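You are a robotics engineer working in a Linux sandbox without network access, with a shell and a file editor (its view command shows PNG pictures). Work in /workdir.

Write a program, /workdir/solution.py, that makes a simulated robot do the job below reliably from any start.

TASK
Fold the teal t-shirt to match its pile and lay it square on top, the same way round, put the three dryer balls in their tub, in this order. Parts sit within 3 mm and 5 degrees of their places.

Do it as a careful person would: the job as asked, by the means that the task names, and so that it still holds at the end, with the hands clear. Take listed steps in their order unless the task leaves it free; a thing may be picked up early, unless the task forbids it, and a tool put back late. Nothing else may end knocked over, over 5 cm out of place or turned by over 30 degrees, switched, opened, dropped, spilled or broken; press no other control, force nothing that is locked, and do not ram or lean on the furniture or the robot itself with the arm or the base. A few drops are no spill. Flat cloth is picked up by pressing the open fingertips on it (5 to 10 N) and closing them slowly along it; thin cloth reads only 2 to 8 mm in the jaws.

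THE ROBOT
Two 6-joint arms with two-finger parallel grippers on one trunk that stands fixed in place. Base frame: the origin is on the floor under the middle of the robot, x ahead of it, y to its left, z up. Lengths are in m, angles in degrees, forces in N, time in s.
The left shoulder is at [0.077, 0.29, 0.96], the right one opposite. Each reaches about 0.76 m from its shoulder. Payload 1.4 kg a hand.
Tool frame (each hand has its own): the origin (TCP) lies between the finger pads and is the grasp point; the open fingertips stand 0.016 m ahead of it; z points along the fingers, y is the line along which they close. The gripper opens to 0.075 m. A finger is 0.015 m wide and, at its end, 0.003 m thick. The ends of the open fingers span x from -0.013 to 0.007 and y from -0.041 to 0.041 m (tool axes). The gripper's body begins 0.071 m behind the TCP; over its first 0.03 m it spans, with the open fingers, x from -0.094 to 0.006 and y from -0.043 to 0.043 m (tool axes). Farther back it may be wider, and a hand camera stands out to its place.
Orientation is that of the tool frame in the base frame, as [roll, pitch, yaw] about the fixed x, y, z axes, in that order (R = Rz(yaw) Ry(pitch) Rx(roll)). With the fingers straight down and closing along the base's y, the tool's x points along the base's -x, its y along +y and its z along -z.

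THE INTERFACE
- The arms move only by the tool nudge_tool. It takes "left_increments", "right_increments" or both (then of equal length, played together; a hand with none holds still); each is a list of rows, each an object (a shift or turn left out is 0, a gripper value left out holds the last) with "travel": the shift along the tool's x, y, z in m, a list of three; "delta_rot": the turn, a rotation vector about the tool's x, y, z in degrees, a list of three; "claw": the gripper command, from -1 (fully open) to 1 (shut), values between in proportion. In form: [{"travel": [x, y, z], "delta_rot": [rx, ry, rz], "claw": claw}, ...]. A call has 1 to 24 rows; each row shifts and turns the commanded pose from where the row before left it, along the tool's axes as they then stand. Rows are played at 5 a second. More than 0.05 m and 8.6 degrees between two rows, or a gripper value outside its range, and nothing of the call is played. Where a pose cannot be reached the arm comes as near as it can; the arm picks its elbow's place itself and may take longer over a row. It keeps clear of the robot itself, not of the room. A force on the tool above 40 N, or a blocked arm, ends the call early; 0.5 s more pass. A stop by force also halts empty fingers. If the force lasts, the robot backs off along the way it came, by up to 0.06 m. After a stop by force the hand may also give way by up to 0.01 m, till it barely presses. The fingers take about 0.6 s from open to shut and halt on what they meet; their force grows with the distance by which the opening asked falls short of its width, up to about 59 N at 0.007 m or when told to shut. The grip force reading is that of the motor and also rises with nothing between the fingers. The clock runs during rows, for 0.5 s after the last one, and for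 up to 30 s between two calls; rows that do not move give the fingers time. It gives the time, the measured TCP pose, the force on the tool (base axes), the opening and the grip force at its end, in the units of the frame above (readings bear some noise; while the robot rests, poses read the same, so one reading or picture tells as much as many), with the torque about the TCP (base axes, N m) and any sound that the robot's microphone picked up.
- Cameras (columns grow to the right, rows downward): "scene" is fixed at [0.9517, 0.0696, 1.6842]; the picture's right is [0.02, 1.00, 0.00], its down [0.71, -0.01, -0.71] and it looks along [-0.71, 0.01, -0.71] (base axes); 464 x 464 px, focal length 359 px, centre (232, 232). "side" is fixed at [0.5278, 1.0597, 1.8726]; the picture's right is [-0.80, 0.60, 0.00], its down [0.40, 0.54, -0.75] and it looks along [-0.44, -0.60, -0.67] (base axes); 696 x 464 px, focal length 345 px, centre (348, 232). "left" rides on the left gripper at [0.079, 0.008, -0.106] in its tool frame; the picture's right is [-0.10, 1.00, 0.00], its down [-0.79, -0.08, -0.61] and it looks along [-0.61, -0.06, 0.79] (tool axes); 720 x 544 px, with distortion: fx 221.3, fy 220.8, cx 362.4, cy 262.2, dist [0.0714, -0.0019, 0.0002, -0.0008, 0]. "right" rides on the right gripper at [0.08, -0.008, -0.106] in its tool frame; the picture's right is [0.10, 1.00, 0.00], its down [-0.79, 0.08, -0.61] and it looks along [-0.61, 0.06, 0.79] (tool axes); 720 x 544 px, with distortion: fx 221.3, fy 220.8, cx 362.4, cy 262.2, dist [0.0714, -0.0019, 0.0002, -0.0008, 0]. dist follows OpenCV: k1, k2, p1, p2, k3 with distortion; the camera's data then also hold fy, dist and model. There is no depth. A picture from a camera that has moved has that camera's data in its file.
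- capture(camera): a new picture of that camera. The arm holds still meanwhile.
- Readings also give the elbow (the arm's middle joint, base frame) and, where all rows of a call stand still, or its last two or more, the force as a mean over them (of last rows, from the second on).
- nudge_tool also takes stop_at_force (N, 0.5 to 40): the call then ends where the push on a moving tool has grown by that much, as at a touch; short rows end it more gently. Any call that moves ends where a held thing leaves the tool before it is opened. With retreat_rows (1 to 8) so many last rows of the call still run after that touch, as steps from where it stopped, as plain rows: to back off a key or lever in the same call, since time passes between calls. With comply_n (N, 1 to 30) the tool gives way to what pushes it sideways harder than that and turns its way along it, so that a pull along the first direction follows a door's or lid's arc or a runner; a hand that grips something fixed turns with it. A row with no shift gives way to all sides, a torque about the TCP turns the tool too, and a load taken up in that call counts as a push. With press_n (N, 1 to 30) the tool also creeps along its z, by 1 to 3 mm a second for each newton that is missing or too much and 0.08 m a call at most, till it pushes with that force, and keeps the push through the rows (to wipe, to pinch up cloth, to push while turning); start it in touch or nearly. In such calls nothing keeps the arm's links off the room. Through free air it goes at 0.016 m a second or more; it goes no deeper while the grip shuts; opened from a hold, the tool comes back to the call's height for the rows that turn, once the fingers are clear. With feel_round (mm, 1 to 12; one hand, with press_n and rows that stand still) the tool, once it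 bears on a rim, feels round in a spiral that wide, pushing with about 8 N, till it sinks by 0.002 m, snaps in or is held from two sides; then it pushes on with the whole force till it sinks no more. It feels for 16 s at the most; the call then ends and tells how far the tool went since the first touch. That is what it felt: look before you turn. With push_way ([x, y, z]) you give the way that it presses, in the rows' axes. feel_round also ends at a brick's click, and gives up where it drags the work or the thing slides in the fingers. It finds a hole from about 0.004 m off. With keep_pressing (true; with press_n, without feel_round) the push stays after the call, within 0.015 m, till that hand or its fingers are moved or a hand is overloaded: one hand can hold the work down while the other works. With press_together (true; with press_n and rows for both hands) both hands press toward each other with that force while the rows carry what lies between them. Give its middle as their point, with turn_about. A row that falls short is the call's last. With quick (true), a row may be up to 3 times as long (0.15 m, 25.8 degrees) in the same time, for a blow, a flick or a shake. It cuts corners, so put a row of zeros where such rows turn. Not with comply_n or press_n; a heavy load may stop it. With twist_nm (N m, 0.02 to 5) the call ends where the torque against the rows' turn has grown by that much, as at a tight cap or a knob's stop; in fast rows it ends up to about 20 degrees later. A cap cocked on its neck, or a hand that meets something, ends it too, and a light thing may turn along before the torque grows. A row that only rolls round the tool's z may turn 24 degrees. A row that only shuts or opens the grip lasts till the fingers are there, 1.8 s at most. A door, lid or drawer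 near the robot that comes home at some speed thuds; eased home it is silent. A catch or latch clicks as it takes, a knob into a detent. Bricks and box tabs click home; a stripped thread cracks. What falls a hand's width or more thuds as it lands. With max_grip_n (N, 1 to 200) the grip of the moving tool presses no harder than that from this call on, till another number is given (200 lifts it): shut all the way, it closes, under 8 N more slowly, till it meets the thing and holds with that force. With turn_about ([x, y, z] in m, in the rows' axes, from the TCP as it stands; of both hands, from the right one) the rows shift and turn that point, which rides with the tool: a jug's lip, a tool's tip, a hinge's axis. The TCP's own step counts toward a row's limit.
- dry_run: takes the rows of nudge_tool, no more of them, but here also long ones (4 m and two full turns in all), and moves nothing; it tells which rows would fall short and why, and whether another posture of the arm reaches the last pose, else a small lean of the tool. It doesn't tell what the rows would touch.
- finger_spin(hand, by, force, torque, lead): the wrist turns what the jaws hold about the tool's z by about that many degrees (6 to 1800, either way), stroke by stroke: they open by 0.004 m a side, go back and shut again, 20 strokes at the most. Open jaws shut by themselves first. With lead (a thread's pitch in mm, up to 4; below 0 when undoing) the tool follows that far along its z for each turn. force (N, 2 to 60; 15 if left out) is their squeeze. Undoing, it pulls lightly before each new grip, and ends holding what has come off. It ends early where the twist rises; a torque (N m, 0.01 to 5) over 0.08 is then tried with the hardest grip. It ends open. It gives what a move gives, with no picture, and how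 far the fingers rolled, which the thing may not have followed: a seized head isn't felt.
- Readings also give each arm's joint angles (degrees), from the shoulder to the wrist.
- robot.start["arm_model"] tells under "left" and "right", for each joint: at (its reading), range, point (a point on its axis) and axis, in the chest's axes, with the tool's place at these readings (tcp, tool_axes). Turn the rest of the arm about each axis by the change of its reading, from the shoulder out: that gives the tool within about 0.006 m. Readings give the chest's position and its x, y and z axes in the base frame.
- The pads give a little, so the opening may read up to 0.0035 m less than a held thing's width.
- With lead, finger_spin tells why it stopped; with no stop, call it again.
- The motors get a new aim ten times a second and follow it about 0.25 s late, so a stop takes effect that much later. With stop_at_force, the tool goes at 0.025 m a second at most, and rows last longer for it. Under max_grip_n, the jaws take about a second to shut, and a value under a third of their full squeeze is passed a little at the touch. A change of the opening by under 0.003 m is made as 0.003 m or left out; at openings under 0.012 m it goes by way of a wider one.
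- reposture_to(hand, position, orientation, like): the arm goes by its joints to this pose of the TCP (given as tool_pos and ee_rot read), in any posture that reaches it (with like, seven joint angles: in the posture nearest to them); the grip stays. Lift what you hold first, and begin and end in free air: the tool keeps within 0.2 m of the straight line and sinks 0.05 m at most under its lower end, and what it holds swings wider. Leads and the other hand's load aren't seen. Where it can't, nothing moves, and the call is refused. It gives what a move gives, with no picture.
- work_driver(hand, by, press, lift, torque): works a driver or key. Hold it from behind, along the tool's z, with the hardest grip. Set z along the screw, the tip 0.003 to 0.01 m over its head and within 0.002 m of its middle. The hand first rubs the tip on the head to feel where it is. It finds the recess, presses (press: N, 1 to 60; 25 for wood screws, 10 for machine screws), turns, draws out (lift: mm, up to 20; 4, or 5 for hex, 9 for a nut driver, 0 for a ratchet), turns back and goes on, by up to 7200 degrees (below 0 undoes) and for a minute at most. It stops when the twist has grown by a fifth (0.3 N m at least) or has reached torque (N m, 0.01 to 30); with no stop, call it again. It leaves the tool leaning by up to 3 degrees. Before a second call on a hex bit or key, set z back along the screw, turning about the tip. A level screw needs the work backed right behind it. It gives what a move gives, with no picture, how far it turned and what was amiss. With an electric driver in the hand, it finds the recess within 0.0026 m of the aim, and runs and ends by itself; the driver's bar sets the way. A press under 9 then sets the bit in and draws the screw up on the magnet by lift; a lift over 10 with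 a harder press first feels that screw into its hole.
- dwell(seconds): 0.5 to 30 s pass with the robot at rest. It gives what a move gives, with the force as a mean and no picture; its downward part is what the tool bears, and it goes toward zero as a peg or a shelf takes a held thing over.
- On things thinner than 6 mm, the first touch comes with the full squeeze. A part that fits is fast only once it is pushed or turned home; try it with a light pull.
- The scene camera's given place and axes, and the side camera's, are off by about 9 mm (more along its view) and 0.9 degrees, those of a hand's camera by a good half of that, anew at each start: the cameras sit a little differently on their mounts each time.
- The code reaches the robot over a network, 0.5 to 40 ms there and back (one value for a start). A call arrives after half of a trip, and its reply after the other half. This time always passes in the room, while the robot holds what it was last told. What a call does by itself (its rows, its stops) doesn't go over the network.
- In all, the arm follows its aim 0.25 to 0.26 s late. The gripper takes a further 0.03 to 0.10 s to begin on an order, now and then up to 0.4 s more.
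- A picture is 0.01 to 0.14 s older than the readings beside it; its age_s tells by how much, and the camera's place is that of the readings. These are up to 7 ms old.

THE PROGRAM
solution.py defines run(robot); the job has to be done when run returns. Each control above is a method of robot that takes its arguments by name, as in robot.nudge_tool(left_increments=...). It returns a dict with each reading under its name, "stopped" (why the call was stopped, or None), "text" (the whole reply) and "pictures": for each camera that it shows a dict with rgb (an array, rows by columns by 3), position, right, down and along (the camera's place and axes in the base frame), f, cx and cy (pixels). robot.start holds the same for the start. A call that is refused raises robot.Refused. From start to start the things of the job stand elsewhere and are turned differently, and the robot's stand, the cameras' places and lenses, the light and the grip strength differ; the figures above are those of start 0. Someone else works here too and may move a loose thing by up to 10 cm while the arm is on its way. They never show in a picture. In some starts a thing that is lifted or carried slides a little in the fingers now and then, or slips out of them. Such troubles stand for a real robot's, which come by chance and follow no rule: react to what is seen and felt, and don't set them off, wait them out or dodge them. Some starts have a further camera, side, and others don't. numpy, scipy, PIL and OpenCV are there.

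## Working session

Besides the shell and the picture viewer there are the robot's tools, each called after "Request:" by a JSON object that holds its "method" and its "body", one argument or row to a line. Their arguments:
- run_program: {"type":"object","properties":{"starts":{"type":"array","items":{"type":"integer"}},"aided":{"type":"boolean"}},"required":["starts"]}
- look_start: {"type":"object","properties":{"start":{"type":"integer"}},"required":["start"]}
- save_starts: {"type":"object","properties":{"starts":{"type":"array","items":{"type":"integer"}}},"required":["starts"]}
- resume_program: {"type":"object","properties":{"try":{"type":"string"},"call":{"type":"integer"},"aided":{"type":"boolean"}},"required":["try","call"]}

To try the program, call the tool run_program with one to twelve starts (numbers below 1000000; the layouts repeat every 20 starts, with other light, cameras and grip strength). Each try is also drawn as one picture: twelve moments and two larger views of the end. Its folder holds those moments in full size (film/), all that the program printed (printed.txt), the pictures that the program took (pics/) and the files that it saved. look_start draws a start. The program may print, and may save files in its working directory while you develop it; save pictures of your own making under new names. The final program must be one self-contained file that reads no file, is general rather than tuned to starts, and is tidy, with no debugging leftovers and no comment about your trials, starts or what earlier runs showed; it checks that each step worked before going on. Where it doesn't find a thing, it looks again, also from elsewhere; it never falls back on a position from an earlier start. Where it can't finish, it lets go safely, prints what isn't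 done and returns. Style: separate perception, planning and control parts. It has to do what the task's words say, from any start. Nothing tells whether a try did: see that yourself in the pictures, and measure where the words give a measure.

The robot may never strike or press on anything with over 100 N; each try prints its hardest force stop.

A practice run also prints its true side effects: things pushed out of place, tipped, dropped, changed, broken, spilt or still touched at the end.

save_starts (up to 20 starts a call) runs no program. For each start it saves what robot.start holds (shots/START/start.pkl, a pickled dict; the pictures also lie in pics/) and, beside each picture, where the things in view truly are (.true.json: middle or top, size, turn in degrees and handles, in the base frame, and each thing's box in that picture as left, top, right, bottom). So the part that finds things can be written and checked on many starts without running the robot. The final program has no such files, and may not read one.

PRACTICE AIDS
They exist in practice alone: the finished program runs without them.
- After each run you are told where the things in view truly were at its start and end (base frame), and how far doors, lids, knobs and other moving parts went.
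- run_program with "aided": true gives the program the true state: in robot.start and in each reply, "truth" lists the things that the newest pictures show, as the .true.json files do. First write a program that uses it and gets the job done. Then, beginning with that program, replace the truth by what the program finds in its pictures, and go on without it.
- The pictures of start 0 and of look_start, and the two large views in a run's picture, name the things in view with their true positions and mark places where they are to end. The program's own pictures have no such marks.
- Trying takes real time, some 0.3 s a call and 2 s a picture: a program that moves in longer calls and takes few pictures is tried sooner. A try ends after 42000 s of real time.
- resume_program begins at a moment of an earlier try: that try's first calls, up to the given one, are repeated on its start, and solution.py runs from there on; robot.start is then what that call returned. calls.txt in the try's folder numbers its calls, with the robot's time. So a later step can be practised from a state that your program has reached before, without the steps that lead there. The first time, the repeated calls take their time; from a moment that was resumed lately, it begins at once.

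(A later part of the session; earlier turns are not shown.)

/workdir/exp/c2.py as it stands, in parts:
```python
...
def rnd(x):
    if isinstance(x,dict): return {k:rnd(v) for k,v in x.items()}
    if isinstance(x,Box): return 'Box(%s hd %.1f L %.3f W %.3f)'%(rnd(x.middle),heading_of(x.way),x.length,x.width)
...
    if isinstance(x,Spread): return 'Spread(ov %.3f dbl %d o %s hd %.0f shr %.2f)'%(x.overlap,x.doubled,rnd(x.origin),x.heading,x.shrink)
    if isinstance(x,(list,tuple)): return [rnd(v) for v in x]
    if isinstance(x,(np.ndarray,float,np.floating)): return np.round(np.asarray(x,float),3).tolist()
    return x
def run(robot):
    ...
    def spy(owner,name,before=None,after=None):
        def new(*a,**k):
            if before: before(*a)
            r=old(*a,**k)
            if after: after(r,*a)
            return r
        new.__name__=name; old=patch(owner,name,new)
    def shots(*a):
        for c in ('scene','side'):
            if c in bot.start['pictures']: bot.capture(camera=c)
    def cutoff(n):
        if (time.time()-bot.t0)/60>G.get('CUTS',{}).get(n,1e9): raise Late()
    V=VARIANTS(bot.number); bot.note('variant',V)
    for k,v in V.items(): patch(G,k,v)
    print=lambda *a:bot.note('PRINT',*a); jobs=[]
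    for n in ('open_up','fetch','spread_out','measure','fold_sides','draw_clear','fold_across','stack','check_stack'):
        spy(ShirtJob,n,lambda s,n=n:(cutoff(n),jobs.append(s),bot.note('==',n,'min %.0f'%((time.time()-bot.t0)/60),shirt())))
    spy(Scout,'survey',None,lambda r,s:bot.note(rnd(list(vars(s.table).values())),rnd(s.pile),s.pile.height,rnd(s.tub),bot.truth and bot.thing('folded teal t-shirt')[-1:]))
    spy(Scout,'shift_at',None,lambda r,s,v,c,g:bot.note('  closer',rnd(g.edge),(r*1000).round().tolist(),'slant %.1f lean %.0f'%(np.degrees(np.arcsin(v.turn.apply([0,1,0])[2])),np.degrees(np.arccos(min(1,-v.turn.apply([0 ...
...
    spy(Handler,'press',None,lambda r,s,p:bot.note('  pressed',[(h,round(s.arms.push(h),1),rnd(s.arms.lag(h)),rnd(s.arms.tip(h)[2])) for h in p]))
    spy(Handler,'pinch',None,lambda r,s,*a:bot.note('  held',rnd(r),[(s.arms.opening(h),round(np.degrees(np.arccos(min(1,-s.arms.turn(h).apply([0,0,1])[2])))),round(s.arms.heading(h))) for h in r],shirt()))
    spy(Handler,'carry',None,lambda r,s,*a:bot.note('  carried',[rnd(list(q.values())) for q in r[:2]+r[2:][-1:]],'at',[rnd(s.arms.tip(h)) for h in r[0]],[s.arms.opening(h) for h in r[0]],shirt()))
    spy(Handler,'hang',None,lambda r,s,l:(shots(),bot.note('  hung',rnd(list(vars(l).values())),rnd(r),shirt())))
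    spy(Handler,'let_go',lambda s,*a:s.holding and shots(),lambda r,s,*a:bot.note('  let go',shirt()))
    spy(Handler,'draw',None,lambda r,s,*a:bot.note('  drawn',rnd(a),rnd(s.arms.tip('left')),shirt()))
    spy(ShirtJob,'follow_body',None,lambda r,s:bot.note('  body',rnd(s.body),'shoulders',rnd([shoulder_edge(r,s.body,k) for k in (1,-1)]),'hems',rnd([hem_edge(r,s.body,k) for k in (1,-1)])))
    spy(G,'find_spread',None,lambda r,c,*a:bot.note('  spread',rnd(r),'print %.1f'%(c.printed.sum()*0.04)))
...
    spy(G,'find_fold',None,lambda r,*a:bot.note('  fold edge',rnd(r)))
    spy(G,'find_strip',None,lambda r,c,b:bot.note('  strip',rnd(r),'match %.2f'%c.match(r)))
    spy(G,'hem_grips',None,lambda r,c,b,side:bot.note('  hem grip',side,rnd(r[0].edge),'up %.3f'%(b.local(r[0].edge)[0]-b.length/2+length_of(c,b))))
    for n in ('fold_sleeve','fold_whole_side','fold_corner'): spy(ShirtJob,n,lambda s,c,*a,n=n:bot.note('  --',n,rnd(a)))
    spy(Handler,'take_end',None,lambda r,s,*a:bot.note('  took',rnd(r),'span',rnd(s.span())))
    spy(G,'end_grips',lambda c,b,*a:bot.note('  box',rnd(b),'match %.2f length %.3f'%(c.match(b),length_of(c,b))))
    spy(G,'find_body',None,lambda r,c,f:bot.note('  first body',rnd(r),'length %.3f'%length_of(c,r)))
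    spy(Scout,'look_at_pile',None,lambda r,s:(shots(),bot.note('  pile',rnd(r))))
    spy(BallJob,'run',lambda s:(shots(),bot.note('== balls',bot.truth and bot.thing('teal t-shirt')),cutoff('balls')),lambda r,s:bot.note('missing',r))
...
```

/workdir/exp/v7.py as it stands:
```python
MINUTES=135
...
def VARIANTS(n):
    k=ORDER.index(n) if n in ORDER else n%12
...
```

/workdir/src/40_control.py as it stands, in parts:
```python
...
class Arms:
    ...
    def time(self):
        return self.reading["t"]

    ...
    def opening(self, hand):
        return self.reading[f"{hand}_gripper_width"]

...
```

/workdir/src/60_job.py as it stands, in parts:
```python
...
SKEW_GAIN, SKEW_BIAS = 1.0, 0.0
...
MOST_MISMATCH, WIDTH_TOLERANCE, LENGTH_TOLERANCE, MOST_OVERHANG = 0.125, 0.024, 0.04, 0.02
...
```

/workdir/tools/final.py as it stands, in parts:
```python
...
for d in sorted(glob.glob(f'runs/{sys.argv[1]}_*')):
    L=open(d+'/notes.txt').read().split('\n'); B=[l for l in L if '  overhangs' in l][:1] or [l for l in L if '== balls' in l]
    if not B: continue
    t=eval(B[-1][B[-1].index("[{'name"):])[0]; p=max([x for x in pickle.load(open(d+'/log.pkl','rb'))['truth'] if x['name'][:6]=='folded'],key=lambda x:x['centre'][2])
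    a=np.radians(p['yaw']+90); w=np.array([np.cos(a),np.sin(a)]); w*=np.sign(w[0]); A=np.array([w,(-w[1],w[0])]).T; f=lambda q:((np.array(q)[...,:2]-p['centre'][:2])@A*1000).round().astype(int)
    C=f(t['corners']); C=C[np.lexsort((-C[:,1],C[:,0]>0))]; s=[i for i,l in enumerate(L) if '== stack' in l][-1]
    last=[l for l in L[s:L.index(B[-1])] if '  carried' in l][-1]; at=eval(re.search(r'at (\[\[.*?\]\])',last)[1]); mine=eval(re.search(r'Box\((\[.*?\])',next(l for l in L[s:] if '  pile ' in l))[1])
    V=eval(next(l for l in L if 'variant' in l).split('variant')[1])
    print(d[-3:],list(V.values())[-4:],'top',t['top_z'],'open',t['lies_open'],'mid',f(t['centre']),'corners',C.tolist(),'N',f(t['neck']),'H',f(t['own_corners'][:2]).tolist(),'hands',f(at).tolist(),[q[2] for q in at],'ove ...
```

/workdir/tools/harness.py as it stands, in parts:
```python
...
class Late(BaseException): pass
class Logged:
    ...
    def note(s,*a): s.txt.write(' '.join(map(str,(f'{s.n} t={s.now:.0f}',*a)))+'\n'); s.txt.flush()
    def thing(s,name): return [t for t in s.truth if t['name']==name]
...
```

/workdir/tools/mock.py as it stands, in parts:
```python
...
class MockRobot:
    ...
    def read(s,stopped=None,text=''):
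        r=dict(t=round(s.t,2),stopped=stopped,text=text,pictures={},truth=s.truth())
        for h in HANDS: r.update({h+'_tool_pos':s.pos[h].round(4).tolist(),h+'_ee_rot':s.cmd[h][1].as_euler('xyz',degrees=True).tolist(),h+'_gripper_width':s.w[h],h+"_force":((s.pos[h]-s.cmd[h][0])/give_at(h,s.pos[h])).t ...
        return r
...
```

```bash
cd /workdir && python - <<'EOF'
s=open('exp/c2.py').read()
s=s.replace("    if isinstance(x,Spread):","    if isinstance(x,EndHold): return rnd(vars(x))\n    if isinstance(x,Spread):")
s=s.replace("    spy(G,'find_fold'","    spy(G,'overhangs',None,lambda r,*a:(shots(),bot.note('  overhangs',(r.ravel()*1000).round().tolist(),bot.truth and bot.thing('teal t-shirt'))))\n    spy(G,'flank_edge',None,lambda r,c,b,k:bot.note('  flank',k,rnd(r)))\n    spy(G,'find_fold'")
s=s.replace("        if (time.time()-bot.t0)/60>G.get('CUTS',{}).get(n,1e9): raise Late()","        if (time.time()-bot.t0)/60>G.get('CUTS',{}).get(n,1e9): raise Late()")
s=s.replace("    spy(Handler,'press'","    spy(Arms,'grip',None,lambda r,s,h,o:o==0 and bot.note('  shut',[(k,s.opening(k)) for k in h]))\n    spy(Handler,'press'")
open('exp/c2.py','w').write(s)
open('exp/v7.py','w').write('''MINUTES=135
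CUTS=dict(open_up=40,spread_out=62,measure=75,fetch=120,balls=112)
ORDER=list(range(112,124))
def VARIANTS(n):
    k=ORDER.index(n) if n in ORDER else n%12
    a,b=k%2,k//2%3
    return dict(SKEW_GAIN=1.0,SKEW_BIAS=(0.0,0.008)[a],MOST_MISMATCH=0.16,MOST_OVERHANG=(0.02,0.02,-1.0)[b])
''')
s=open('tools/final.py').read()
s=s.replace("B=[l for l in L if '== balls' in l]","B=[l for l in L if '  overhangs' in l][:1] or [l for l in L if '== balls' in l]").replace("t=eval(B[-1].split('== balls ')[1])[0];","t=eval(B[-1][B[-1].index(\"[{'name\"):])[0];")
s=s.replace("last=[l for l in L[s:] if '  carried' in l][-1]","last=[l for l in L[s:L.index(B[-1])] if '  carried' in l][-1]").replace("'seen pile',f(mine))","'over',B[-1].split('overhangs')[-1].split(']')[0][:40])")
open('tools/final.py','w').write(s)
EOF
cat tools/mockrun.py | head -70; for s in packet hem; do STATE=$s OMP_NUM_THREADS=1 timeout 280 python tools/mockrun.py v7,c2 0 2>&1 | tail -5; grep -E '==|PRINT|Trace|Error|overh' /tmp/mock/m_start0/notes.txt | cut -c1-150 | head -30; done
```

```text
"mockrun.py exp|final N [N..]: run on the mock, film in view/m<N>.png"
import sys,os
exec(open('/workdir/tools/offline.py').read()); exec(open('/workdir/tools/mock.py').read()); exec(open('/workdir/tools/harness.py').read())
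find_tilt=lambda v,g,d:Rotation.identity()
for _f in sys.argv[1].split(','):
    if _f!='final': exec(compile(open(f'/workdir/exp/{_f}.py').read(),_f,'exec'))
if os.environ.get('STATE','heap')!='heap':
    _ou=ShirtJob.open_up; ShirtJob.open_up=lambda s:s.measure if s.starts==1 else None
if os.environ.get('STATE')=='packet': ShirtJob.open_up=lambda s:s.stack if s.starts==1 else None; BallJob.run=lambda s:0
if os.environ.get('STATE')=='hem':
    def open_up(s):
        s.lay=Lay(np.array([0.66,0.245]),0.39,-AHEAD); return s.spread_out if s.starts==1 else None
    ShirtJob.open_up=open_up
_draw=Handler.draw
def draw(s,place,way,length): _draw(s,place,way,length); r.cloth.x[:,:2]+=way*length*0.9
Handler.draw=draw
for n in map(int,sys.argv[2:]):
    d=f'/tmp/mock/m_start{n}'; os.makedirs(d,exist_ok=True); os.chdir(d); t=time.time()
    r=MockRobot(n,os.environ.get('STATE','heap'),[float(x) for x in os.environ.get('SLIPS','').split()])
    moves=[]; _m=Arms.move
    def rec(s,paths,*a,**k): moves.append(({h:[(np.array(q[0]).tolist(),q[1].as_quat().tolist()) if isinstance(q,tuple) else q.tolist() for q in p] for h,p in paths.items()},a,k,sys._getframe(2).f_code.co_name)); return _m(s,paths,*a,**k)
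    Arms.move=rec; run(r); Arms.move=_m; r.snap('end'); pickle.dump(moves,open('moves.pkl','wb'))
    print(n,'real %.0f sim %.0f awake %.0f'%(time.time()-t,r.t,r.awake),r.warn)
    if os.path.exists('notes.txt'): os.system("grep -A14 -E 'Traceback' notes.txt; grep PRINT notes.txt")
    mont([f for f,_ in r.film],6,f'/workdir/view/m{n}.png',0.45,[l for _,l in r.film])
28 t=16 PRINT starting over: the folded shirt does not match the pile
29 t=17 PRINT Not done: the shirt does not lie neatly on its pile; not all the balls are seen in their tub
min 0
0 real 4 sim 17 awake 0 []
15 t=10 == open_up min 0 ([[247, 224, 742], [244, 168, 742], [364, 248, 742], [356, 128, 742], [253, 195, 742]], 0.75)
15 t=10 == stack min 0 ([[247, 224, 742], [244, 168, 742], [364, 248, 742], [356, 128, 742], [253, 195, 742]], 0.75)
28 t=16 PRINT starting over: the folded shirt does not match the pile
28 t=16 == open_up min 0 ([[247, 224, 742], [244, 168, 742], [364, 248, 742], [356, 128, 742], [253, 195, 742]], 0.75)
28 t=16 == balls [{'name': 'teal t-shirt', 'own_corners': [[0.247, 0.224, 0.742], [0.244, 0.168, 0.742], [0.364, 0.248, 0.742], [0.356, 0.128, 0.742]]
29 t=17 PRINT Not done: the shirt does not lie neatly on its pile; not all the balls are seen in their tub
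144 t=122 PRINT starting over: the shirt does not come open
217 t=176 PRINT Not done: the shirt does not lie neatly on its pile
min 0
0 real 26 sim 176 awake 51 []
15 t=10 == open_up min 0 ([[279, 434, 742], [261, 79, 742], [611, -27, 742], [638, 504, 742], [733, 233, 742]], 0.75)
15 t=10 == spread_out min 0 ([[279, 434, 742], [261, 79, 742], [611, -27, 742], [638, 504, 742], [733, 233, 742]], 0.75)
45 t=36 == measure min 0 ([[604, 365, 742], [625, 27, 746], [248, 31, 742], [245, 369, 742], [319, 187, 742]], 0.75)
52 t=41 == spread_out min 0 ([[604, 365, 742], [625, 27, 746], [248, 31, 742], [245, 369, 742], [319, 187, 742]], 0.75)
77 t=64 == spread_out min 0 ([[319, 418, 742], [319, 61, 742], [674, 13, 742], [635, 440, 742], [629, 240, 743]], 0.75)
105 t=90 == measure min 0 ([[612, 370, 742], [617, 35, 742], [220, 41, 735], [287, 343, 744], [309, 235, 742]], 0.75)
112 t=94 == spread_out min 0 ([[612, 370, 742], [617, 35, 742], [220, 41, 735], [287, 343, 744], [309, 235, 742]], 0.75)
137 t=117 == spread_out min 0 ([[371, 464, 742], [336, 110, 742], [675, 93, 742], [641, 400, 742], [557, 251, 742]], 0.75)
144 t=122 PRINT starting over: the shirt does not come open
144 t=122 == open_up min 0 ([[371, 464, 742], [336, 110, 742], [675, 93, 742], [641, 400, 742], [557, 251, 742]], 0.75)
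144 t=122 == balls [{'name': 'teal t-shirt', 'own_corners': [[0.371, 0.464, 0.742], [0.336, 0.11, 0.742], [0.675, 0.093, 0.742], [0.641, 0.4, 0.742]],
217 t=176 PRINT Not done: the shirt does not lie neatly on its pile
```

```bash
cd /workdir && ls && wc -l src/*.py && cat exp/v7.py && cat tools/mockrun.py
```

```text
exp
pics
runs
shots
solution.py
src
src_ctx10
src_ctx11
src_ctx12
src_ctx13
src_ctx4
src_ctx5
src_ctx7
src_ctx9
start0
tools
view
    60 src/10_geometry.py
   204 src/20_camera.py
   222 src/22_scene.py
   233 src/24_shirt.py
   150 src/30_motion.py
   233 src/32_plans.py
   135 src/40_control.py
   362 src/50_handling.py
   399 src/60_job.py
  1998 total
MINUTES=135
CUTS=dict(open_up=40,spread_out=62,measure=75,fetch=120,balls=112)
ORDER=list(range(112,124))
def VARIANTS(n):
    k=ORDER.index(n) if n in ORDER else n%12
    a,b=k%2,k//2%3
    return dict(SKEW_GAIN=1.0,SKEW_BIAS=(0.0,0.008)[a],MOST_MISMATCH=0.16,MOST_OVERHANG=(0.02,0.02,-1.0)[b])
"mockrun.py exp|final N [N..]: run on the mock, film in view/m<N>.png"
import sys,os
exec(open('/workdir/tools/offline.py').read()); exec(open('/workdir/tools/mock.py').read()); exec(open('/workdir/tools/harness.py').read())
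find_tilt=lambda v,g,d:Rotation.identity()
for _f in sys.argv[1].split(','):
    if _f!='final': exec(compile(open(f'/workdir/exp/{_f}.py').read(),_f,'exec'))
if os.environ.get('STATE','heap')!='heap':
    _ou=ShirtJob.open_up; ShirtJob.open_up=lambda s:s.measure if s.starts==1 else None
if os.environ.get('STATE')=='packet': ShirtJob.open_up=lambda s:s.stack if s.starts==1 else None; BallJob.run=lambda s:0
if os.environ.get('STATE')=='hem':
    def open_up(s):
        s.lay=Lay(np.array([0.66,0.245]),0.39,-AHEAD); return s.spread_out if s.starts==1 else None
    ShirtJob.open_up=open_up
_draw=Handler.draw
def draw(s,place,way,length): _draw(s,place,way,length); r.cloth.x[:,:2]+=way*length*0.9
Handler.draw=draw
for n in map(int,sys.argv[2:]):
    d=f'/tmp/mock/m_start{n}'; os.makedirs(d,exist_ok=True); os.chdir(d); t=time.time()
    r=MockRobot(n,os.environ.get('STATE','heap'),[float(x) for x in os.environ.get('SLIPS','').split()])
    moves=[]; _m=Arms.move
    def rec(s,paths,*a,**k): moves.append(({h:[(np.array(q[0]).tolist(),q[1].as_quat().tolist()) if isinstance(q,tuple) else q.tolist() for q in p] for h,p in paths.items()},a,k,sys._getframe(2).f_code.co_name)); return _m(s,paths,*a,**k)
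    Arms.move=rec; run(r); Arms.move=_m; r.snap('end'); pickle.dump(moves,open('moves.pkl','wb'))
    print(n,'real %.0f sim %.0f awake %.0f'%(time.time()-t,r.t,r.awake),r.warn)
    if os.path.exists('notes.txt'): os.system("grep -A14 -E 'Traceback' notes.txt; grep PRINT notes.txt")
    mont([f for f,_ in r.film],6,f'/workdir/view/m{n}.png',0.45,[l for _,l in r.film])
```

```bash
cd /workdir && cat src/60_job.py
```

```text
# ======================================================================================
# The job: the shirt
# ======================================================================================

MOST_STARTS, MOST_LAYS = 10, 4
FUSSY_TIME, LAST_TIME = 700.0, 1100.0  # until which small flaws are reason to start over, and at which the shirt is given up
HELD_BACK, PEEK_LEAN = 0.06, -18.0  # how far short of its place a sleeve halts for a look at the fold, and the hand's lean there
FOLDED_SHOULDER, FOLDED_HEM = 0.14, 0.13  # from the middle line, within which a side counts as folded in
LEAST_STROKE = 0.1  # a shorter fold springs back
LEFT_DEEPER = 0.003  # by which the left sleeve is folded deeper, since the hem follows it only in part
WAIST = 0.008  # by which the shirt is folded narrower at the hem than at the shoulders
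EDGE_ROOM = 0.033  # that a pinch needs between the cloth and the table's edge
SKEW_GAIN, SKEW_BIAS = 1.0, 0.0
DRAG_HEIGHT, DRAG_SLACK = 0.15, 0.084  # to which the shoulders are lifted, and by how much that draws the shirt along
ROLL_HEIGHT, FOLD_LOOP = 0.065, 0.054  # at which they go over, and the length that the fold across takes up
FOLD_INSET, LAY_DRIFT = 0.016, 0.005  # of the fingertips from the pile's near edge, and of the shirt to the left as it is laid
LEAST_FLAT = 0.87
MOST_MISMATCH, WIDTH_TOLERANCE, LENGTH_TOLERANCE, MOST_OVERHANG = 0.125, 0.024, 0.04, 0.02
EXTRA_WIDTH, EXTRA_LENGTH = -0.005, 0.018  # of the folded shirt, over the outline of the pile's rounded top


class ShirtJob:
    """Folds the shirt and lays it on the pile. Each step looks first, and gives the step that is to follow."""

    def __init__(self, arms, scout, handler):
        self.arms, self.scout, self.handler = arms, scout, handler
        self.first_grips, self.starts, self.lays = [], 1, 0
        self.lay = self.body = self.sighting = None
        self.done = False

    def run(self):
        """Go through the steps, trying again or starting over after trouble; tells whether the shirt got done."""
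        step, failures = self.open_up, 0
        while step is not None and self.starts <= MOST_STARTS and self.arms.time < LAST_TIME:
            try:
                step, failures = step(), 0
            except Trouble as trouble:
                print(f"{step.__name__}: {trouble}")
                self.handler.put_down()
                failures += 1
                if failures > 2 or isinstance(trouble, OutOfReach):
                    step, failures = self.start_over("the step does not come off"), 0
        return self.done

    def start_over(self, reason, grips=()):
        print(f"starting over: {reason}")
        self.first_grips, self.starts, self.lays = list(grips), self.starts + 1, 0
        return self.open_up

    def open_up(self):
        """Get hold of two tips of the shirt that lie far apart, and lay it out doubled between them."""
        scout, handler, table = self.scout, self.handler, self.scout.table
        firsts, self.first_grips = self.first_grips, []
        cloth = scout.sight_shirt()
        if cloth is None:
            return self.fetch
        middle = cloth.places.mean(0)
        grips = firsts + sorted(grips_at_tips(cloth, middle, 10), key=lambda grip: grip.edge[0] > middle[0] + 0.03)
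        for pick in range(4):
            try:
                held = handler.pinch({"left": grips}, cloth)["left"]
            except OutOfReach:
                return self.fetch
            by_corner = pick > 0 or any(distance(held, first.edge) < 0.04 for first in firsts)
            handler.trail_out()
            scout.go("right", (table.near + 0.07, table.right + 0.03, table.height + 0.31), 16)
            cloth = scout.shirt_in([scout.eyes.look("right")])
            if cloth is None:
                raise Trouble("the shirt is not in sight")
            grips = grips_at_tips(cloth, self.arms.tip("left")[:2], 3)
            long_enough = distance(grips[0].edge, self.arms.tip("left")[:2]) > NECK[1] - 0.01 * pick
            if by_corner and long_enough and handler.choose_grip("right", grips[:1]):
                break
            handler.let_go()
        else:
            raise Trouble("no two tips of the shirt could be had")
        handler.pinch({"right": grips[:1]}, cloth)
        self.lay = handler.lay_out(BY_TIPS)
        return self.spread_out

    def fetch(self):
        """Bring the shirt back to the free part of the table from the pile, or from where only the right hand reaches it."""
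        scout, handler, pile = self.scout, self.handler, self.scout.pile
        cloths = scout.find("right", lambda views: find_cloths(views, pile.height, within=scout.table.cells(WORK_AREA)))
        if cloths is None:
            raise Trouble("the shirt is not in sight")
        cloth = max(cloths, key=lambda cloth: (pile.outside(cloth.places) > 0.01).sum())
        if pile.outside(cloth.rim).max() > 0.07:
            grips = [replace(grip, bite=0.04) for grip in grips_at_tips(cloth, pile.middle, 8)]
        else:
            grips = [Grip(pile.place(0.015 - pile.length / 2, 0), pile.way, bite=PINCH_OPENING)]
        handler.pinch({"right": grips}, cloth)
        handler.carry([[{"right": self.arms.tip("right") + (0, 0, 0.2)}]], 0.24, handler.headings())
        handler.put_down()
        return self.start_over("the shirt had to be fetched back")

    def spread_out(self):
        """Take the laid shirt where it will hang more open, and lay it again: in the end by its hem, front down."""
        cloth = self.scout.look_at_shirt()
        spread = find_spread(cloth, self.lay)
        if spread.lies_open() and wearers_right(cloth) * left_of(spread.outline().way)[1] < 0:
            return self.start_over("the shirt would come to lie front up", grips_to_start_over(cloth, spread))
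        for grips, laying in holds_for(cloth, spread) if self.lays < MOST_LAYS else []:
            with suppress(OutOfReach):
                self.handler.pinch(grips, cloth)
                self.lay, self.lays = self.handler.lay_out(laying), self.lays + 1
                return self.measure if laying == BY_HEM else self.spread_out
        return self.start_over("the shirt does not come open", grips_to_start_over(cloth, spread))

    def measure(self):
        """See that the shirt lies flat and front down, and where its middle line runs."""
        cloth = self.scout.look_at_shirt()
        flat = find_flat(cloth)
        if flat.overlap < LEAST_FLAT or cloth.shows_print:
            return self.spread_out
        self.body, self.sighting = find_body(cloth, flat), cloth
        return self.fold_sides

    def follow_body(self):
        """Look at the partly folded shirt, and move its body along if it has shifted."""
        cloth = self.scout.look_at_shirt()
        shift = find_drift(self.sighting, cloth)[0]
        self.body, self.sighting = replace(self.body, middle=self.body.middle + shift), cloth
        core = cloth.grid.paint(Box(self.body.place(0.12, 0), self.body.way, 0.14, 0.13, 0.0).corners())
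        if cloth.mask[core].mean() < 0.95:
            raise Trouble("the shirt no longer lies flat")
        return cloth

    @property
    def width(self):
        return self.scout.pile.width + EXTRA_WIDTH

    def is_neat(self, cloth, box, length=None):
        """Whether the cloth fills a rectangle of the pile's width, and of this length if one is given."""
        flaws = [(1 - cloth.match(box)) / MOST_MISMATCH, abs(box.width - self.scout.pile.width + 0.002) / WIDTH_TOLERANCE,
                 abs(box.length - (length or box.length)) / LENGTH_TOLERANCE]
        return max(flaws) < (1 if self.arms.time < FUSSY_TIME else 2)

    def fold_sides(self):
        """Fold both sides in over the back, the right one parallel to the left one and at the pile's width from it."""
        half = self.width / 2
        for _ in range(7):
            cloth, body = self.follow_body(), self.body
            open_sleeve = {side: side_edge(cloth, body, side, 0.25, 0.48).max(initial=0) > FOLDED_SHOULDER for side in (-1, 1)}
            flanks = {side: flank_edge(cloth, body, side) for side in (-1, 1)}
            shoulder = np.clip(self.width - (shoulder_edge(cloth, body, -1) or half), half - 0.015, half + 0.015)
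            hem = min(self.width - WAIST - hem_edge(cloth, body, -1), half + 0.004)
            if open_sleeve[-1]:
                self.fold_sleeve(cloth, -1, half - LEFT_DEEPER)
            elif flanks[-1] > FOLDED_HEM:
                self.fold_corner(cloth, -1, flanks[-1], half)
            elif open_sleeve[1]:
                self.fold_whole_side(cloth, shoulder, hem)
            elif flanks[1] > hem + 0.035:
                self.fold_corner(cloth, 1, flanks[1], hem)
            else:
                break
        return self.draw_clear

    def fold_sleeve(self, cloth, side, line):
        """Carry a sleeve over the back, until the fold is seen to lie this far from the middle line."""
        scout, handler, body = self.scout, self.handler, self.body
        held = handler.pinch({"left": [sleeve_grip(cloth, body, side)]}, cloth)["left"]
        start, inward, heading = self.arms.tip("left")[:2], -side * left_of(body.way), {"left": heading_of(-body.way)}
        halt = start + (fold_stroke(side * body.local(held)[1], line) - HELD_BACK) * inward
        handler.carry([[{"left": place} for place in fold_arc(start, halt, scout.table.height, 0.044)]], 0.16, heading, PEEK_LEAN)
        close = scout.close_up(scout.eyes.look("left"), cloth, halt, 0.26)
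        edge = close and find_fold(cloth, close, body, side)
        rest = HELD_BACK if edge is None else np.clip(2 * (edge - line), -0.02, 0.16)
        handler.carry([[{"left": at(halt + share * rest * inward, scout.table.height + height)}
                        for share, height in ((0.8, 0.04), (1.0, 0.024))]], 0.12, heading)
        handler.let_go()

    def fold_whole_side(self, cloth, shoulder, hem):
        """Fold the right side by its sleeve and its hem at once, on lines this far from the middle; else the sleeve alone."""
        handler, body = self.handler, self.body
        try:
            held = handler.pinch({"left": hem_grips(cloth, body, 1), "right": [sleeve_grip(cloth, body, 1)]}, cloth)
        except OutOfReach:
            return self.fold_sleeve(cloth, 1, shoulder)
        routes = {}
        for hand, line, arc in (("left", hem, ARC), ("right", shoulder, HALF_ARC + ARC[2:])):
            start = self.arms.tip(hand)[:2]
            end = start - max(fold_stroke(body.local(held[hand])[1], line), LEAST_STROKE) * left_of(body.way)
            routes[hand] = fold_arc(start, end, self.scout.table.height, 0.024, arc)
        headings = handler.headings()
        handler.carry([[dict(zip(routes, places)) for places in zip(*routes.values())]], 0.14, headings, right_sways=HALF_ARC_SWAYS)
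        handler.let_go(["left"])
        self.scout.go("left", *PARKING["left"])
        handler.carry([[{"right": place} for place in routes["right"][len(ARC):]]], 0.16, headings)
        handler.let_go()

    def fold_corner(self, cloth, side, edge, line):
        """Fold a hem corner, which lies this far from the middle line, in on a line nearer to it."""
        handler, body = self.handler, self.body
        handler.pinch({"left": hem_grips(cloth, body, side)}, cloth)
        start = self.arms.tip("left")[:2]
        end = start - side * max(fold_stroke(edge, line), LEAST_STROKE) * left_of(body.way) - 0.015 * body.way
        handler.carry([[{"left": place} for place in fold_arc(start, end, self.scout.table.height, 0.02)]], 0.16, handler.headings())
        handler.let_go()

    def draw_clear(self):
        """Draw the narrow shirt away from the table's edge, until there is room for a finger in front of the shoulders."""
        for _ in range(2):
            cloth = self.follow_body()
            strip = find_strip(cloth, self.body)
            if not self.is_neat(cloth, strip):
                return self.start_over("the sides did not fold straight")
            nearest = min(grip.edge[0] for grip, in end_grips(cloth, strip, SHOULDER_PINCH).values())
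            short = self.scout.table.near + EDGE_ROOM - nearest
            if short < 0.008:
                break
            self.handler.draw(strip.place(0.12 - strip.length / 2, 0), -strip.way, short + 0.015)
        return self.fold_across

    def fold_across(self):
        """Draw the shirt nearer by its shoulders, then roll them over onto the hem, low enough for the sleeves to stay in."""
        scout, handler, table = self.scout, self.handler, self.scout.table
        cloth = self.follow_body()
        strip = find_strip(cloth, self.body)
        hold = handler.take_end(cloth, strip, SHOULDER_PINCH)
        top = scout.pile.length + EXTRA_LENGTH - strip.length / 2 + strip.local(hold.held)[0]

        def station(ahead, height, skew):
            return pair_places(hold.middle - ahead * strip.way, hold.span, -strip.way, table.height + height, skew * (SKEW_GAIN * hold.skew + SKEW_BIAS))

        def route(back, short):
            end = back - DRAG_SLACK + 2 * top + FOLD_LOOP - short
            return [station(back, DRAG_HEIGHT, 1), station(back + 0.045, 0.02 + ROLL_HEIGHT, 0.5), station(back + 0.13, ROLL_HEIGHT, 0),
                    station(end - 0.09, ROLL_HEIGHT, -1), station(end - 0.02, 0.052, -1), station(end, 0.03, -1)]

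        back = table.near - 0.035 - hold.middle[0]
        handler.carry((route(back + less, short) for less, short in ((0, 0), (0.012, 0), (0, 0.015), (0.012, 0.03), (0.025, 0.05))),
                      0.16, handler.headings(), END_LEAN)
        handler.let_go()
        return self.stack

    def stack(self):
        """Hang the folded shirt from its fold, carry it over the balls, and lay it on the pile from the collar end on."""
        scout, handler, arms = self.scout, self.handler, self.arms
        pile = scout.look_at_pile()
        cloth = scout.look_at_shirt(0.012)
        packet = box_around(cloth.places, AHEAD, cloth.height)
        if not (cloth.shows_print and self.is_neat(cloth, packet, pile.length)):
            return self.start_over("the folded shirt does not match the pile")
        hold = handler.take_end(cloth, packet, FOLD_PINCH)
        depth = max(pile.length + EXTRA_LENGTH, packet.length + 0.015) - 0.025
        handler.carry([[pair_places(hold.middle + ahead * depth * packet.way, hold.span, packet.way, height) for ahead, height in
                        ((0.5, scout.table.height + 0.8 * depth), (0.3, pile.height + depth + 0.07))]],
                      0.2, handler.headings(), END_LEAN)
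        headings = {hand: heading + heading_of(pile.way) - heading_of(packet.way) for hand, heading in handler.headings().items()}

        def station(ahead, height):
            return pair_places(pile.place(FOLD_INSET - pile.length / 2 + ahead, -LAY_DRIFT), hold.span, pile.way, pile.height + height)

        handler.carry(([station(0.04, depth + 0.08), station(far, depth + 0.03), station(far, depth - 0.02),
                        station(0.35 * far, 0.5 * depth), station(0.02, 0.05)]
                       for far in np.arange(depth + 0.01, depth - 0.08, -0.01)), (0.24, 0.15, 0.12, 0.12, 0.12), headings, END_LEAN)
        lags = {hand: at((arms.lag("left") + arms.lag("right")) / 2, arms.lag(hand)[2]) for hand in HANDS}
        handler.carry(([{hand: place - share * lags[hand] for hand, place in station(0, 0.022).items()}] for share in (1, 0)),
                      0.1, headings, END_LEAN)
        handler.let_go()
        return self.check_stack

    def check_stack(self):
        """See that the shirt keeps to the pile's edges; if not, it is taken off again while there is time."""
        out = overhangs(self.scout.look_at_stack(), self.scout.pile)
        self.done = max(out.max(), out.sum(0).max() - 0.008) < MOST_OVERHANG
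        if self.done or self.arms.time > FUSSY_TIME:
            return None
        print(f"the shirt stands out {out.max():.3f} m beyond the pile")
        return self.fetch


# ======================================================================================
# The job: the balls
# ======================================================================================

BALL_COUNT, BALL_SQUEEZE = 3, 15.0
RELEASE_HEIGHT = 0.018  # of a ball's middle over the tub's rim, so that the fingers open above the rim


class BallJob:
    """Puts the balls in their tub."""

    def __init__(self, arms, scout):
        self.arms, self.scout = arms, scout

    def run(self):
        """Move ball after ball, looking in between; tells whether all are seen in the tub."""
        for _ in range(10):
            try:
                loose, inside = self.look()
                if not loose:
                    return len(inside) >= BALL_COUNT
                self.move_ball(loose, inside)
            except Trouble as trouble:
                print(f"balls: {trouble}")
                self.set_down()
        return False

    def look(self):
        """The balls outside the tub, the nearest first, and those in it."""
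        scout, table = self.scout, self.scout.table
        scout.make_way("right")
        scout.go("right", at((scout.tub.middle if scout.tub else table.board) - (0.18, 0.02), table.height + 0.26), 20)
        close = [scout.eyes.look("right")]
        scout.tub = find_tub(close, table) or scout.find("right", lambda views: find_tub(views, table))
        if scout.tub is None:
            raise Trouble("the tub is not in sight")
        inside = [ball for ball in find_balls(close, table.height + BALL_HEIGHT) if scout.tub.outside(ball) < 0]
        loose = []

        def all_found(views):
            loose[:] = [ball for ball in find_balls(views, table.height + BALL_HEIGHT) if scout.tub.outside(ball) > 0.005
                        and ball[0] > table.near]
            return len(loose) + len(inside) >= BALL_COUNT

        if not scout.find("right", all_found) and not loose:
            scout.find("left", all_found)
        return sorted(loose, key=lambda ball: ball[0]), inside

    def reach(self, hand, place, obstacles, **options):
        """An attitude in which a hand can come down on a place; None if there is none."""
        floor = self.scout.table.height + BALL_HEIGHT - BALL_RADIUS
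        for turn in rank_attitudes(hand, place - (0, 0, 0.012), floor, obstacles, **options):
            if self.arms.can_go({hand: [(place + (0, 0, height), turn) for height in (0.12, 0.0)]}):
                return turn
        return None

    def move_ball(self, loose, inside):
        arms, scout, ball = self.arms, self.scout, loose[0]
        obstacles = ball_spheres(loose[1:] + inside) + rim_spheres(scout.tub)
        hand = "right" if ball[1] < 0.08 else "left"
        scout.make_way(hand)
        nearest = min((sphere[:2] for sphere in obstacles), key=lambda place: distance(place, ball[:2]))
        turn = self.reach(hand, ball, obstacles, jaws=heading_of(nearest - ball[:2]) + 90 if distance(nearest, ball[:2]) < 0.07 else None)
        if turn is None:
            raise Trouble("a ball is out of reach")
        arms.move({hand: [(ball + (0, 0, 0.14), turn), ball + (0, 0, HOVER)]}, (0.5, 0.24), FULL_OPENING)
        seen = find_balls([scout.eyes.look(hand)], ball[2], Grid(ball[:2] - 0.07, ball[:2] + 0.07))
        near = [other for other in seen if distance(other, ball) < 0.025]
        if not near:
            raise Trouble("a ball is no longer where it was seen")
        ball = near[0] - arms.lag(hand)
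        arms.move({hand: [ball + (0, 0, 0.045), ball]}, 0.1)
        arms.grip([hand], 0.0, max_grip_n=BALL_SQUEEZE)
        self.check_hold(hand)
        arms.move({hand: [ball + (0, 0, 0.1)]}, 0.2)
        for spot in free_spots(scout.tub, inside):
            spot = at(spot, scout.tub.height + RELEASE_HEIGHT)
            turn = self.reach(hand, spot, obstacles, like=arms.wish[hand], tilt=40)
            if turn is not None:
                break
        else:
            raise Trouble("the tub is out of reach")
        arms.move({hand: [(spot + (0, 0, 0.05), turn)]}, 0.2, rest=1)
        self.check_hold(hand)
        arms.move({hand: [spot - arms.lag(hand)]}, 0.08)
        arms.grip([hand], 2 * BALL_RADIUS + 0.012)
        arms.rise([hand], 0.1)

    def holds(self, hand):
        return 1.4 * BALL_RADIUS < self.arms.opening(hand) < 2.3 * BALL_RADIUS

    def check_hold(self, hand):
        if not self.holds(hand):
            raise Trouble("the ball is not between the fingers")

    def set_down(self):
        """Put a ball that is still in a hand down on the bare table."""
        arms, table = self.arms, self.scout.table
        for hand in filter(self.holds, HANDS):
            spot = np.array([table.near + 0.12, table.board[1] + 0.08, table.height + BALL_RADIUS + 0.003])
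            with suppress(Trouble):
                arms.rise([hand], 0.08)
                arms.move({hand: [(spot + (0, 0, 0.12), attitude(bearing(hand, spot), 6)), spot]}, (0.2, 0.1))
                arms.grip([hand], FULL_OPENING)


def run(robot):
    arms = Arms(robot)
    scout = Scout(robot, arms)
    handler = Handler(arms, scout)
    undone = {"shirt": "the shirt does not lie neatly on its pile", "balls": "not all the balls are seen in their tub"}
    try:
        scout.survey()
        for name, job in (("shirt", ShirtJob(arms, scout, handler)), ("balls", BallJob(arms, scout))):
            if job.run():
                del undone[name]
    except Trouble as trouble:
        print(trouble)
    handler.let_go()
    with suppress(Trouble):
        scout.make_way("right")
        scout.make_way("left")
    print("Not done: " + "; ".join(undone.values()) if undone else "Done: the shirt lies on its pile and the balls are in their tub.")
```

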